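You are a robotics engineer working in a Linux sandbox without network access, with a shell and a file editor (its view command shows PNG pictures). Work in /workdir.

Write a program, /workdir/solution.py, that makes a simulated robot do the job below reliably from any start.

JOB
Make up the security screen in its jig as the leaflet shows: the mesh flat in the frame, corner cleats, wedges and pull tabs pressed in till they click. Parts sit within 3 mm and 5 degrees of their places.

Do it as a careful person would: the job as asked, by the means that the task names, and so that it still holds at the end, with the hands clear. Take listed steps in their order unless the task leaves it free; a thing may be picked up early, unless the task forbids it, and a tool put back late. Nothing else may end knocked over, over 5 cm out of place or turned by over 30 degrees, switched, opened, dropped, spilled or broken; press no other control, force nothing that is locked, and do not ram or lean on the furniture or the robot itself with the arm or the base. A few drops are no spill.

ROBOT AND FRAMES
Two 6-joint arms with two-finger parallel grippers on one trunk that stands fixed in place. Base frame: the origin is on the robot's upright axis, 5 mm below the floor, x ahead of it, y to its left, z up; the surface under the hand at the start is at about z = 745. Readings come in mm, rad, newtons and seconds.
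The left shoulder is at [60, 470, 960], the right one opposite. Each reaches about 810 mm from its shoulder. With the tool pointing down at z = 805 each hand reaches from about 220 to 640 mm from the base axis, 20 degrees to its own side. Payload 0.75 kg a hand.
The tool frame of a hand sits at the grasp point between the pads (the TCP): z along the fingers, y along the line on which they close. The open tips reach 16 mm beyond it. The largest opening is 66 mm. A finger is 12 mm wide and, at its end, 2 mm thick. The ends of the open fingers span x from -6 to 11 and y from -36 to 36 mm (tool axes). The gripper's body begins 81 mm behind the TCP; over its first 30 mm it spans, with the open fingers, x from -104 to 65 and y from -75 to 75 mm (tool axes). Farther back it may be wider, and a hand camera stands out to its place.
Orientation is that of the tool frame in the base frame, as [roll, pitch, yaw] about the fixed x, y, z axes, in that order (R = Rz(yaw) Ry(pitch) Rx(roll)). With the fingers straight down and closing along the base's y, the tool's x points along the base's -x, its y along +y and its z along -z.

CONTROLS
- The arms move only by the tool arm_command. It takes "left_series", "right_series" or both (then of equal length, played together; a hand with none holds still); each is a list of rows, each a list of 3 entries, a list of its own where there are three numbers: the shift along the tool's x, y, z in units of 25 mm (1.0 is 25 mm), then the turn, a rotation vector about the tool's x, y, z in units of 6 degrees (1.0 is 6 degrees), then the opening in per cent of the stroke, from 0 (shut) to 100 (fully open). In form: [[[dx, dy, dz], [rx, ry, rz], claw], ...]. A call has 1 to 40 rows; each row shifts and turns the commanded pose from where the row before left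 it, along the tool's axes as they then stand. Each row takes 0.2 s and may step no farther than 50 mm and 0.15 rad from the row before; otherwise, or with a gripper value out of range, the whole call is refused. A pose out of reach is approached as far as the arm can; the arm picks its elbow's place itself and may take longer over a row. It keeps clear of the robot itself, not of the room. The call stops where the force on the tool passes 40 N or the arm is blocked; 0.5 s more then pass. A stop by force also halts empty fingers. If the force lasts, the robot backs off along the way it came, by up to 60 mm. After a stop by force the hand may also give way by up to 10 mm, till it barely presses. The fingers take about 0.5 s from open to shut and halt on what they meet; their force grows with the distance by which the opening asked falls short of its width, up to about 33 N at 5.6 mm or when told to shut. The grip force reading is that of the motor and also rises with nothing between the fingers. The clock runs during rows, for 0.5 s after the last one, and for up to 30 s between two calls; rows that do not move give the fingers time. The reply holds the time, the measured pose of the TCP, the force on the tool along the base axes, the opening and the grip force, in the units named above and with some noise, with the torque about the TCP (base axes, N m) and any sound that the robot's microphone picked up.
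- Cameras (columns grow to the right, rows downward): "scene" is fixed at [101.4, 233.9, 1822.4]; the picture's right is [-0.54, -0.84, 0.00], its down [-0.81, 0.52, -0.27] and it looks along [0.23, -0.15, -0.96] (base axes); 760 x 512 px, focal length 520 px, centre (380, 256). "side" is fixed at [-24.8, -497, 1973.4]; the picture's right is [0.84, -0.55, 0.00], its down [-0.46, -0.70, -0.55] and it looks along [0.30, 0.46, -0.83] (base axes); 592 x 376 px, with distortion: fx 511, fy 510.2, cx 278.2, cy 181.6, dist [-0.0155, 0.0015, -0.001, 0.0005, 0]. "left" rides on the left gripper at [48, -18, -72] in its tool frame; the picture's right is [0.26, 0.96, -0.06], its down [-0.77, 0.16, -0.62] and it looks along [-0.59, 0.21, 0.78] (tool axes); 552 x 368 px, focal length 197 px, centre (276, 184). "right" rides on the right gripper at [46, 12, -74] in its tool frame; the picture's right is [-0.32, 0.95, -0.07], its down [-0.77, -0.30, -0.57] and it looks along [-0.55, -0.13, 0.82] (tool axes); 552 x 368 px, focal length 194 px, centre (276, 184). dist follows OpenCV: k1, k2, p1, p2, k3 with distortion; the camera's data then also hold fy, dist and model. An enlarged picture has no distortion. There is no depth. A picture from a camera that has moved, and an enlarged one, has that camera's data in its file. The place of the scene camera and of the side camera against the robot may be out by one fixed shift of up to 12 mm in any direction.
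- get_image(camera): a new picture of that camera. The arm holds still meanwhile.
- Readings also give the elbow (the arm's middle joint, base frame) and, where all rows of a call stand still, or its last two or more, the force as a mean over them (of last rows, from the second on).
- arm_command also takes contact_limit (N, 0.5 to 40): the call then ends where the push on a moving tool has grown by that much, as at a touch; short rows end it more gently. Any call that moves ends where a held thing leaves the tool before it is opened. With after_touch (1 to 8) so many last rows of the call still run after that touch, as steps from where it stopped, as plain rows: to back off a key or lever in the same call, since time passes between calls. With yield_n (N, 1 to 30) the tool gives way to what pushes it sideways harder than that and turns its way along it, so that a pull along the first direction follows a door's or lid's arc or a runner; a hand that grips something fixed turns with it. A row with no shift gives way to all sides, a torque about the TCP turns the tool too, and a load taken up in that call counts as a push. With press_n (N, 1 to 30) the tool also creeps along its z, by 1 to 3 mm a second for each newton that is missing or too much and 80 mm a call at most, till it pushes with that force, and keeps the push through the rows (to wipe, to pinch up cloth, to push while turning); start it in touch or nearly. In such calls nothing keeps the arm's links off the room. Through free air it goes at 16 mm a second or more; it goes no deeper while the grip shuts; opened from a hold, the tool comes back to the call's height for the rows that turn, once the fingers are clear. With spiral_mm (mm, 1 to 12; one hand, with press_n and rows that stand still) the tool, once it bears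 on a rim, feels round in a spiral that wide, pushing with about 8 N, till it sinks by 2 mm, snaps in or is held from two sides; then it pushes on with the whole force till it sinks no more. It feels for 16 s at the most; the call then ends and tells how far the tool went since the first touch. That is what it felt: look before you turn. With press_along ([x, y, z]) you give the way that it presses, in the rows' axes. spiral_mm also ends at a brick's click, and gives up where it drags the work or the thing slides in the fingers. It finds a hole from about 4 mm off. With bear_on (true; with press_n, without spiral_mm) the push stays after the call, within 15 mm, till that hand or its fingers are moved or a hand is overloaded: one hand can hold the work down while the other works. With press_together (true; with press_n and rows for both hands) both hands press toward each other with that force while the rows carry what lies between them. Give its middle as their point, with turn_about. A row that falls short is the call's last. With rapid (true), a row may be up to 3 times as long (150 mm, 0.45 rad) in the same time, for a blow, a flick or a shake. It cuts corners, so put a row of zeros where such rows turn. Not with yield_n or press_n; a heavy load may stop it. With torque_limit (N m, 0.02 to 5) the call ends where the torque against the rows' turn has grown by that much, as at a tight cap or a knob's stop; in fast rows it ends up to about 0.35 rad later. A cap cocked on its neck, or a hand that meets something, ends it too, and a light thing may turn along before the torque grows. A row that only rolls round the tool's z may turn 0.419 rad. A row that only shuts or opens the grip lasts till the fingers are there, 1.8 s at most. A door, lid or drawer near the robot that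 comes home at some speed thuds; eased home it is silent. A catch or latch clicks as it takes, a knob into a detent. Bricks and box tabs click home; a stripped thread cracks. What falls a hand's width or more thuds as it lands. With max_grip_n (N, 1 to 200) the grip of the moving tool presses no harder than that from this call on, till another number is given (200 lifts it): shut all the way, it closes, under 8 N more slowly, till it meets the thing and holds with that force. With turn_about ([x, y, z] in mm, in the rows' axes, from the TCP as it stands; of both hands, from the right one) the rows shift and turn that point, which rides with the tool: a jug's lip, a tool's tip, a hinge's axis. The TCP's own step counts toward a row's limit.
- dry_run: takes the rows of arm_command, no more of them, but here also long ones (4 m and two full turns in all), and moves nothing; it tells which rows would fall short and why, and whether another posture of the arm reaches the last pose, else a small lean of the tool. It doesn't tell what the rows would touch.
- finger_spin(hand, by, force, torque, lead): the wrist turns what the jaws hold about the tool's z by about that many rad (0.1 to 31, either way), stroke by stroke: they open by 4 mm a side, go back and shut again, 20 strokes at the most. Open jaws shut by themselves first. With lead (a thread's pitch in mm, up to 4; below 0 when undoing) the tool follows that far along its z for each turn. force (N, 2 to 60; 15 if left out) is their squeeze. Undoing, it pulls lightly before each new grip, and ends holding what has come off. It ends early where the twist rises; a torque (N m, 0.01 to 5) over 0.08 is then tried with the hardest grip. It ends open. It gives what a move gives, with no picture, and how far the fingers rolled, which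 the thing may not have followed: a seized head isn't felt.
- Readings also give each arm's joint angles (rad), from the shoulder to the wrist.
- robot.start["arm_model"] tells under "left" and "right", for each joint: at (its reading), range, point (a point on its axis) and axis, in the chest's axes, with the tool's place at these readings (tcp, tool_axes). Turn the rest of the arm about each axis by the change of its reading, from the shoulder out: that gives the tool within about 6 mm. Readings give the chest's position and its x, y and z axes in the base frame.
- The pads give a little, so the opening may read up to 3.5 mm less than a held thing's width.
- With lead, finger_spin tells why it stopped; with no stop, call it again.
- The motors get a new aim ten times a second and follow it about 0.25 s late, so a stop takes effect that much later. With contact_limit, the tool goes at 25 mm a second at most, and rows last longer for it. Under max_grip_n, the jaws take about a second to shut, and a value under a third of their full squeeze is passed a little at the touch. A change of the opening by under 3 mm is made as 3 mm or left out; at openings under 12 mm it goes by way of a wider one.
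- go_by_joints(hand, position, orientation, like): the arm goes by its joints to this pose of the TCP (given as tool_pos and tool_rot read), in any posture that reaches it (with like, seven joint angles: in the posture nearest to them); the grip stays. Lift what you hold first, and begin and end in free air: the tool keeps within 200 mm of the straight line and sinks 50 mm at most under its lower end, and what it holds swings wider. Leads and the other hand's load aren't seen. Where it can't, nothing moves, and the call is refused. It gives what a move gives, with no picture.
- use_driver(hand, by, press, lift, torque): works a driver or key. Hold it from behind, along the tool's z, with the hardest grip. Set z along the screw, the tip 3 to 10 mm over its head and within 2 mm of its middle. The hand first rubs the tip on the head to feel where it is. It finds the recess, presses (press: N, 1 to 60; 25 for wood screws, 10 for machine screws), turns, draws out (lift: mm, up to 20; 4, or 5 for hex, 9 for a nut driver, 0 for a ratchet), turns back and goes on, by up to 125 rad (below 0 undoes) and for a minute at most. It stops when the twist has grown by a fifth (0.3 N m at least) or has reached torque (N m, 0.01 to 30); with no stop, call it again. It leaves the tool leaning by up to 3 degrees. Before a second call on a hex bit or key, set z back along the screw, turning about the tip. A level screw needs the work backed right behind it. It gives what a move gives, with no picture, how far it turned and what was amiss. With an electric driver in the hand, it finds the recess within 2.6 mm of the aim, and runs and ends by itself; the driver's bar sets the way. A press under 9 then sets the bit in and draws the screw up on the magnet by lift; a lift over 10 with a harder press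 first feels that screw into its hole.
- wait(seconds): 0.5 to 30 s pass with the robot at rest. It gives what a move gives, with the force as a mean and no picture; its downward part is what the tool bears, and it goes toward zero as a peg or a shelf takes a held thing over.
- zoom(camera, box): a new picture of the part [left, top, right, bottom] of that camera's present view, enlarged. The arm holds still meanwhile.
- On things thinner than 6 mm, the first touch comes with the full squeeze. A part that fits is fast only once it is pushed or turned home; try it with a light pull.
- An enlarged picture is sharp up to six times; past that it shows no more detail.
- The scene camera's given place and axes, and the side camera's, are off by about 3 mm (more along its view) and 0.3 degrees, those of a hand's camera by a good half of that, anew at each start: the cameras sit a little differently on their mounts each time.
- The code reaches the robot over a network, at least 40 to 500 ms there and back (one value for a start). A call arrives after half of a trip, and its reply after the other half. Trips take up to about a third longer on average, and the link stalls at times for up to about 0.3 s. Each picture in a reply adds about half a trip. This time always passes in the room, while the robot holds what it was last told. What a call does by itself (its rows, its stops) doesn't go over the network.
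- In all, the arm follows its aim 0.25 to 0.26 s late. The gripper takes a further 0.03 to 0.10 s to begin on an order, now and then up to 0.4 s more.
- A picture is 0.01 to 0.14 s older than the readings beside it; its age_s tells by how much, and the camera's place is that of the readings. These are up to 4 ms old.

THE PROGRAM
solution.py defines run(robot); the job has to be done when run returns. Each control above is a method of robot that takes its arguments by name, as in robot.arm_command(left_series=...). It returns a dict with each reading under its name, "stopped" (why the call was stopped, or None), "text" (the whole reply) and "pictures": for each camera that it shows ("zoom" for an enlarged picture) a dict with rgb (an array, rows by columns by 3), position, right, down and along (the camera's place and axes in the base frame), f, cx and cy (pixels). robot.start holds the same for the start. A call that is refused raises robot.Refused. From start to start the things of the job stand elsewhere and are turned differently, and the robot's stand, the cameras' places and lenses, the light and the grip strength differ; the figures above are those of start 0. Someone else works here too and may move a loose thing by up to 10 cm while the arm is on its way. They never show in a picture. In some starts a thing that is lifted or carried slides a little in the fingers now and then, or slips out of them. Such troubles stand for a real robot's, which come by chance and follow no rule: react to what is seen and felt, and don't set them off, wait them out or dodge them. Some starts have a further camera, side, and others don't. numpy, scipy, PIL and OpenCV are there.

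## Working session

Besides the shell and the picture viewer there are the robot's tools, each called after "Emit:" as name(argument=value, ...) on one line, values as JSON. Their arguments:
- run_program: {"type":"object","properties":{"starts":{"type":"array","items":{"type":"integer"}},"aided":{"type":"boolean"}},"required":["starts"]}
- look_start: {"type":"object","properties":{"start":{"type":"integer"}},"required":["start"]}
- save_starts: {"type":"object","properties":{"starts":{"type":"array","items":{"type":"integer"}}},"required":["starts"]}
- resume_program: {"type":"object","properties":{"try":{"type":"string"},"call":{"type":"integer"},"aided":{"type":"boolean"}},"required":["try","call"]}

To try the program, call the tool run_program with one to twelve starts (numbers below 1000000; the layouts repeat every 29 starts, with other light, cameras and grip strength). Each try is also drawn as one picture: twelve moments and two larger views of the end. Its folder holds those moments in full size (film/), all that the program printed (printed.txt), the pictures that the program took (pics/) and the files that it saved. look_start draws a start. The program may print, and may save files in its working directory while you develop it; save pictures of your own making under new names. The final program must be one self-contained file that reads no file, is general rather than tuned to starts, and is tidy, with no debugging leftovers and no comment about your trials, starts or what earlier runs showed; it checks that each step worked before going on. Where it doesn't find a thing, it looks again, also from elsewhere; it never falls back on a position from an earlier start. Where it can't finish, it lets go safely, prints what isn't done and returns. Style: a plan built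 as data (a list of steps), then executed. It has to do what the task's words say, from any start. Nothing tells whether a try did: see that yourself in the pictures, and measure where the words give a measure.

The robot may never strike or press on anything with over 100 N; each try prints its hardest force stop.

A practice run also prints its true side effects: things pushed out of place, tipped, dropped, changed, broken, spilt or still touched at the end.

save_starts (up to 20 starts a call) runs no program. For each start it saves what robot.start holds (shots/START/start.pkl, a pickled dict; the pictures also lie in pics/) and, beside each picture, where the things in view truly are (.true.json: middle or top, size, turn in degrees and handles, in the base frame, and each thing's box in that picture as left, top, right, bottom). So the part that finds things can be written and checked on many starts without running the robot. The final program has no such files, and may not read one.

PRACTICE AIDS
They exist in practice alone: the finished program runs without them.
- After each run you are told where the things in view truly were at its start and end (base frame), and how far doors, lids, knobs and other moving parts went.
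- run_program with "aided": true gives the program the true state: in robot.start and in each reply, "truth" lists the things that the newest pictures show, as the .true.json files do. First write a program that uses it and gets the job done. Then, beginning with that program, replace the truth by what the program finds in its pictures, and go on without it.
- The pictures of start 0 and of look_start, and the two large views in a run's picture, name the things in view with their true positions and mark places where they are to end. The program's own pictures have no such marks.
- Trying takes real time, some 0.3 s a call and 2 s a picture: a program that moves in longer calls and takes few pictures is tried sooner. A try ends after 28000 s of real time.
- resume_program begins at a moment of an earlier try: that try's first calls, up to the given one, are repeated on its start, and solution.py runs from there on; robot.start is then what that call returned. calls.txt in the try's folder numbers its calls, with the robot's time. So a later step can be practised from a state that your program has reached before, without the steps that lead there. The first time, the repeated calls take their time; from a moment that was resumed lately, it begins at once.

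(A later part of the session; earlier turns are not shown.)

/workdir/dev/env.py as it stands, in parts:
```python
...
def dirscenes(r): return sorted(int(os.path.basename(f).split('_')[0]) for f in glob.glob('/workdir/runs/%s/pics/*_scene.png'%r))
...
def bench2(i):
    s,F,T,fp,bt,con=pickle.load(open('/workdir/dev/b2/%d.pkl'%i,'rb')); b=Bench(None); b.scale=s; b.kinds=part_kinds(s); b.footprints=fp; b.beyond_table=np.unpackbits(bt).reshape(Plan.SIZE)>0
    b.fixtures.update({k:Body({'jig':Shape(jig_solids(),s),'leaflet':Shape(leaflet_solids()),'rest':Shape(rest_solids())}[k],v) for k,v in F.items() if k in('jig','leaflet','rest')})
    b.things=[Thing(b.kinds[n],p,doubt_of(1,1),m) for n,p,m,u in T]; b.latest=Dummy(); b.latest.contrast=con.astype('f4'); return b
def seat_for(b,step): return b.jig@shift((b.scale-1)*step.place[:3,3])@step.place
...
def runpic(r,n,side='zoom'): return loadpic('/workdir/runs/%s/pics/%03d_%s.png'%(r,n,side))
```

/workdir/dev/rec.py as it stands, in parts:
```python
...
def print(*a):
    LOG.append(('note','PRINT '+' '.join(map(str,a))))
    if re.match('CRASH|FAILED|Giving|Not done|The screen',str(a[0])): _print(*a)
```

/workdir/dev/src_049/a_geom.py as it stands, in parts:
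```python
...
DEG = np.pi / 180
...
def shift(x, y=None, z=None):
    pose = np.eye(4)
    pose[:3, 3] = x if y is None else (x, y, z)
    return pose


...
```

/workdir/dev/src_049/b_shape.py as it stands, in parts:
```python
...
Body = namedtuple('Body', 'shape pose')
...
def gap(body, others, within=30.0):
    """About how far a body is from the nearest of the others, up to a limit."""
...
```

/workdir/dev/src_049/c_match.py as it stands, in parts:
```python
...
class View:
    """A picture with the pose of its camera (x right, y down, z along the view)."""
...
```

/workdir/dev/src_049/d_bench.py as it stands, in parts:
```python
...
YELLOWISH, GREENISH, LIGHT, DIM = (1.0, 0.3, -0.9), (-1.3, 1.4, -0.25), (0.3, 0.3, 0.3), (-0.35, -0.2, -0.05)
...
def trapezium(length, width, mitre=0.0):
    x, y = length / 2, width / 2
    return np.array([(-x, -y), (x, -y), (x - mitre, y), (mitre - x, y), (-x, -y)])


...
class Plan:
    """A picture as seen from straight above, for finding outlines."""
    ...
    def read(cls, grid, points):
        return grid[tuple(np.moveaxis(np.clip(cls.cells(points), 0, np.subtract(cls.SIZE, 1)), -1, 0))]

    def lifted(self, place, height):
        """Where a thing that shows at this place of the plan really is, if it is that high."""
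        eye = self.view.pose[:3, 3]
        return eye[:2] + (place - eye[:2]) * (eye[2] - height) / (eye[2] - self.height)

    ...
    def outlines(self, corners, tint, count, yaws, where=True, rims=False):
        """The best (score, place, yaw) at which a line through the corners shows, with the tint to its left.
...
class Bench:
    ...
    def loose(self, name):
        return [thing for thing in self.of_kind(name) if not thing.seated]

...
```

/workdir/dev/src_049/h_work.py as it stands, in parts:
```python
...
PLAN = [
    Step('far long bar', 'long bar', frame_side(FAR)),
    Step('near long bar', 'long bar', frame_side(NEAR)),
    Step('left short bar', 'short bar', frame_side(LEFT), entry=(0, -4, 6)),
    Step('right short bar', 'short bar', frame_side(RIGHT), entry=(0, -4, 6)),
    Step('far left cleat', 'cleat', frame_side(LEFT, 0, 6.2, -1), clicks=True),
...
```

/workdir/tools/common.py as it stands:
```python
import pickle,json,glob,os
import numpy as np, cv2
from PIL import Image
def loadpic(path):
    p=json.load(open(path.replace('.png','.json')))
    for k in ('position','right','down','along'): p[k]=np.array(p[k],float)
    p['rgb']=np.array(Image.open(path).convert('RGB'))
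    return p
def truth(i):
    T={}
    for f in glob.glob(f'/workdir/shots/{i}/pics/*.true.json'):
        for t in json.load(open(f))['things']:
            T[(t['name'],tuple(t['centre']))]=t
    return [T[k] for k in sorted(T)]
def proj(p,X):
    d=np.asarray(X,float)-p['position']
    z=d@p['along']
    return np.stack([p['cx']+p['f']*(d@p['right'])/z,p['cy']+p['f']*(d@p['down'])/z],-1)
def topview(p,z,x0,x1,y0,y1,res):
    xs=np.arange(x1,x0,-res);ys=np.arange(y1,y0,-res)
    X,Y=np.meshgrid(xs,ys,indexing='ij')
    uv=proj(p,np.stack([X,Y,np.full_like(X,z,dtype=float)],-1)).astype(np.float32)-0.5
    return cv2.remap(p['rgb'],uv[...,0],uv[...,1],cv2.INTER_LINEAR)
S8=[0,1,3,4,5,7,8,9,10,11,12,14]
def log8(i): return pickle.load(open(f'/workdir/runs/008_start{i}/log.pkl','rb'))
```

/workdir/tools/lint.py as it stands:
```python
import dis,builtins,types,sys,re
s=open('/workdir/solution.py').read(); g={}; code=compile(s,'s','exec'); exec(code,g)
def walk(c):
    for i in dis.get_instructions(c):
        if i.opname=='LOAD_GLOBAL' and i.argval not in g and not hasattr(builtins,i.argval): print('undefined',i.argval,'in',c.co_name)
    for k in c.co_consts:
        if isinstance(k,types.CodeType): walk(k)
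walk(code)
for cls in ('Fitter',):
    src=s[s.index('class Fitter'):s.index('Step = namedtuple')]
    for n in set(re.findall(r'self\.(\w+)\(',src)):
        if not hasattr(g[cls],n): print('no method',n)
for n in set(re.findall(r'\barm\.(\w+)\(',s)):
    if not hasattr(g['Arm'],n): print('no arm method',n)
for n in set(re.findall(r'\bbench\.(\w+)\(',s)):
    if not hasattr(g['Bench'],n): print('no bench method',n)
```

View /tmp/a.png

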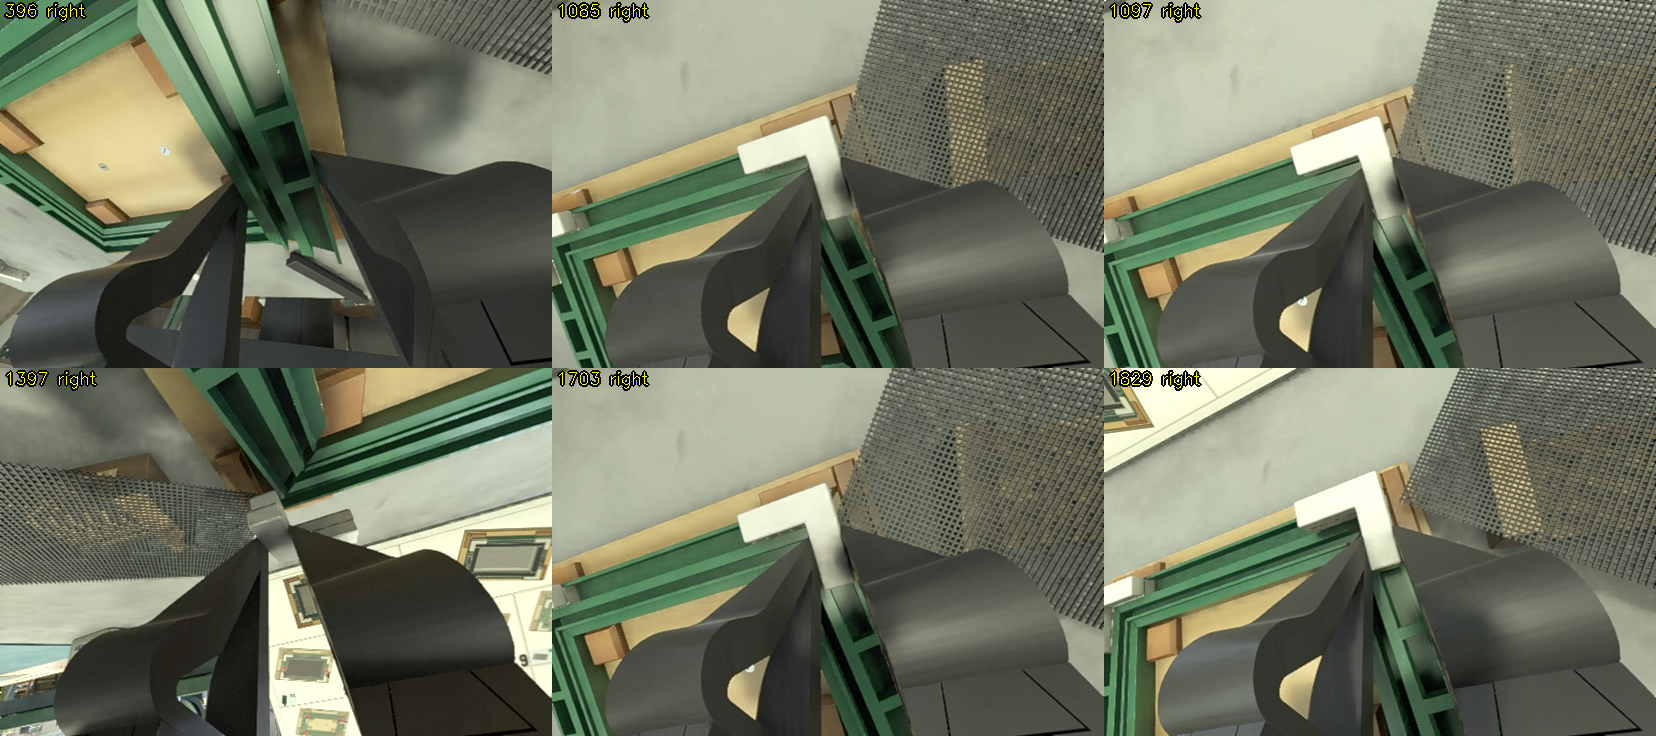

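```bash
cd /workdir && python3 tools/lint.py; python3 -m py_compile solution.py && echo compiles; grep -n "^import\|^from\|open(\|pickle\|truth\|print(" solution.py; grep -n -i "#.*\(start [0-9]\|trial\|earlier run\|layout\|debug\|todo\)" solution.py; head -12 solution.py
```

```text
compiles
7:import contextlib
8:import copy
9:import functools
10:import itertools
11:import operator
12:import re
13:from collections import Counter, namedtuple
15:import cv2
16:import numpy as np
17:from scipy.ndimage import gaussian_filter1d
18:from scipy.spatial.distance import cdist
19:from scipy.spatial.transform import Rotation
2424:                print(f'{step.title}: {trouble}')
2477:        print(f'Giving up: {trouble}.')
2481:    print('Not done: ' + ', '.join(step.title for step in PLAN[done:]) if PLAN[done:] else 'The screen is made up.')
"""Makes up the small security screen in its jig, in the order of the leaflet.

Every part has a solid model.  The scene camera finds the jig and the loose parts; the hand cameras
match the same models' edges to steer the fingers onto a part and the held part into its seat.
Lengths are in mm, angles in rad, poses are 4 x 4 matrices.
"""
import contextlib
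import copy
import functools
import itertools
import operator
import re
```

```bash
cd /workdir && cat > /tmp/t11.py <<'EOF'
exec(open('/workdir/dev/env.py').read())
for r in sorted(os.path.basename(d) for d in glob.glob('/workdir/runs/04[0-9]_start*') if int(d.split('start')[1])%29==1):
    out=[]
    for n in dirscenes(r)[2:12]:
        p=Plan(View(runpic(r,n,'scene')),np.zeros(Plan.SIZE,bool)); where=np.linalg.norm(Plan.PLACES-(599,-205),axis=2)<70
        sc,pl,yaw=p.outlines(trapezium(178,118)*.945,DIM,1,(0.5,1.7),where)[0]
        if sc>.6: out.append('%d:(%.0f,%.0f,%.0f)'%(n,*p.lifted(pl,769),yaw/DEG))
    print(r,' '.join(out),'|',len(open('/workdir/runs/%s/calls.txt'%r).readlines()),'calls',open('/workdir/runs/%s/printed.txt'%r).read().count('\n')-1,'troubles')
for k in range(27):
    b=bench2(k); m=b.loose('mesh')[0]
    g=[round(min(gap(Body(b.kinds[s.kind].shape,shift(h*Z)@seat_for(b,s)),[m.body]) for h in (0,8)),1) for s in PLAN[:8]]
    if min(g)<20: print('L',k,g)
EOF
python3 /tmp/t11.py
```

```text
040_start320 9:(600,-207,62) 86:(600,-200,64) 134:(600,-207,62) 189:(600,-207,62) 275:(605,-209,62) 326:(602,-212,60) 432:(602,-214,62) 479:(602,-214,62) 540:(600,-212,68) | 1090 calls 0 troubles
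043_start407 9:(590,-186,60) 95:(590,-189,60) 131:(590,-186,60) 165:(590,-186,60) 470:(590,-184,64) 542:(612,-206,49) 575:(612,-208,51) 624:(612,-208,51) 666:(612,-208,51) 696:(612,-208,51) | 1374 calls 2 troubles
049_start465 8:(598,-196,62) 107:(598,-196,62) 141:(598,-196,60) 175:(598,-196,60) 754:(600,-183,66) 989:(602,-191,64) 1055:(600,-191,64) 1356:(602,-191,60) 1473:(598,-188,64) 1611:(602,-191,60) | 2710 calls 6 troubles
L 1 [np.float64(9.8), 30.0, 30.0, np.float64(-0.7), 30.0, np.float64(-2.9), 30.0, 30.0]
L 3 [np.float64(10.0), 30.0, 30.0, np.float64(12.8), 30.0, np.float64(17.8), 30.0, 30.0]
L 4 [np.float64(4.5), 30.0, 30.0, np.float64(3.5), 30.0, np.float64(4.8), 30.0, 30.0]
L 11 [np.float64(11.6), 30.0, 30.0, np.float64(6.2), 30.0, np.float64(9.6), 30.0, 30.0]
```

```bash
cd /workdir && cmp solution.py dev/solution_049.py && echo same && python3 -m py_compile solution.py && wc -l solution.py && python3 tools/lint.py; grep -n -E "open\(|imread|np\.load|pickle|truth|imwrite|\.save\(" solution.py | head; grep -n -E "^(import|from) " solution.py; grep -n -i -E "#.*(start [0-9]|trial|earlier run|layout|debug)" solution.py | head; grep -n -A28 "^PLAN" solution.py; tail -40 solution.py
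```

```text
same
2481 solution.py
7:import contextlib
8:import copy
9:import functools
10:import itertools
11:import operator
12:import re
13:from collections import Counter, namedtuple
15:import cv2
16:import numpy as np
17:from scipy.ndimage import gaussian_filter1d
18:from scipy.spatial.distance import cdist
19:from scipy.spatial.transform import Rotation
2451:PLAN = [
2452-    Step('far long bar', 'long bar', frame_side(FAR)),
2453-    Step('near long bar', 'long bar', frame_side(NEAR)),
2454-    Step('left short bar', 'short bar', frame_side(LEFT), entry=(0, -4, 6)),
2455-    Step('right short bar', 'short bar', frame_side(RIGHT), entry=(0, -4, 6)),
2456-    Step('far left cleat', 'cleat', frame_side(LEFT, 0, 6.2, -1), clicks=True),
2457-    Step('far right cleat', 'cleat', frame_side(FAR, 0, 6.2, -1), clicks=True),
2458-    Step('near right cleat', 'cleat', frame_side(RIGHT, 0, 6.2, -1), clicks=True),
2459-    Step('near left cleat', 'cleat', frame_side(NEAR, 0, 6.2, -1), clicks=True),
2460-    Step('mesh', 'mesh', shift(BAR_LEDGE * Z), choose=sheet_move, finish=Fitter.ease_in, most_rounds=12),
2461-    Step('far long wedge', 'long wedge', frame_side(FAR, 24.1, 7), clicks=True, entry=(4.5, 0, 4)),
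2462-    Step('near long wedge', 'long wedge', frame_side(NEAR, 24.1, 7), clicks=True, entry=(4.5, 0, 4)),
2463-    Step('right short wedge', 'short wedge', frame_side(RIGHT, 24.1, 7), clicks=True, entry=(4.5, 0, 4)),
2464-    Step('left short wedge', 'short wedge', frame_side(LEFT, 24.1, 7), clicks=True, entry=(4.5, 0, 4)),
2465-    Step('left pull tab', 'tab', frame_side(LEFT, 8.6, 6.2), clicks=True, height=20.0),
2466-    Step('right pull tab', 'tab', frame_side(RIGHT, 8.6, 6.2), clicks=True, height=20.0),
2467-]
2468-
2469-
2470-def run(robot):
2471-    fitter, done = Fitter(robot), 0
2472-    try:
2473-        for step in PLAN:
2474-            fitter.carry_out(step)
2475-            done += 1
2476-    except (Trouble, robot.Refused) as trouble:
2477-        print(f'Giving up: {trouble}.')
2478-    with contextlib.suppress(Trouble, robot.Refused):
2479-        fitter.free_hands()
NEAR, RIGHT, FAR, LEFT = range(4)


def frame_side(side, inward=0.0, up=0.0, along=0.0):
    """A pose on one side of the frame, in the jig's frame."""
    half, reach = (FRAME_LONG, FRAME_SHORT)[::SIDES[side % 2]]
    return turn(side * np.pi / 2 * Z) @ shift(along * half, inward - reach, up)


PLAN = [
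    Step('far long bar', 'long bar', frame_side(FAR)),
    Step('near long bar', 'long bar', frame_side(NEAR)),
    Step('left short bar', 'short bar', frame_side(LEFT), entry=(0, -4, 6)),
    Step('right short bar', 'short bar', frame_side(RIGHT), entry=(0, -4, 6)),
    Step('far left cleat', 'cleat', frame_side(LEFT, 0, 6.2, -1), clicks=True),
    Step('far right cleat', 'cleat', frame_side(FAR, 0, 6.2, -1), clicks=True),
    Step('near right cleat', 'cleat', frame_side(RIGHT, 0, 6.2, -1), clicks=True),
    Step('near left cleat', 'cleat', frame_side(NEAR, 0, 6.2, -1), clicks=True),
    Step('mesh', 'mesh', shift(BAR_LEDGE * Z), choose=sheet_move, finish=Fitter.ease_in, most_rounds=12),
    Step('far long wedge', 'long wedge', frame_side(FAR, 24.1, 7), clicks=True, entry=(4.5, 0, 4)),
    Step('near long wedge', 'long wedge', frame_side(NEAR, 24.1, 7), clicks=True, entry=(4.5, 0, 4)),
    Step('right short wedge', 'short wedge', frame_side(RIGHT, 24.1, 7), clicks=True, entry=(4.5, 0, 4)),
    Step('left short wedge', 'short wedge', frame_side(LEFT, 24.1, 7), clicks=True, entry=(4.5, 0, 4)),
    Step('left pull tab', 'tab', frame_side(LEFT, 8.6, 6.2), clicks=True, height=20.0),
    Step('right pull tab', 'tab', frame_side(RIGHT, 8.6, 6.2), clicks=True, height=20.0),
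]


def run(robot):
    fitter, done = Fitter(robot), 0
    try:
        for step in PLAN:
            fitter.carry_out(step)
            done += 1
    except (Trouble, robot.Refused) as trouble:
        print(f'Giving up: {trouble}.')
    with contextlib.suppress(Trouble, robot.Refused):
        fitter.free_hands()
        fitter.clear_view()
    print('Not done: ' + ', '.join(step.title for step in PLAN[done:]) if PLAN[done:] else 'The screen is made up.')
```

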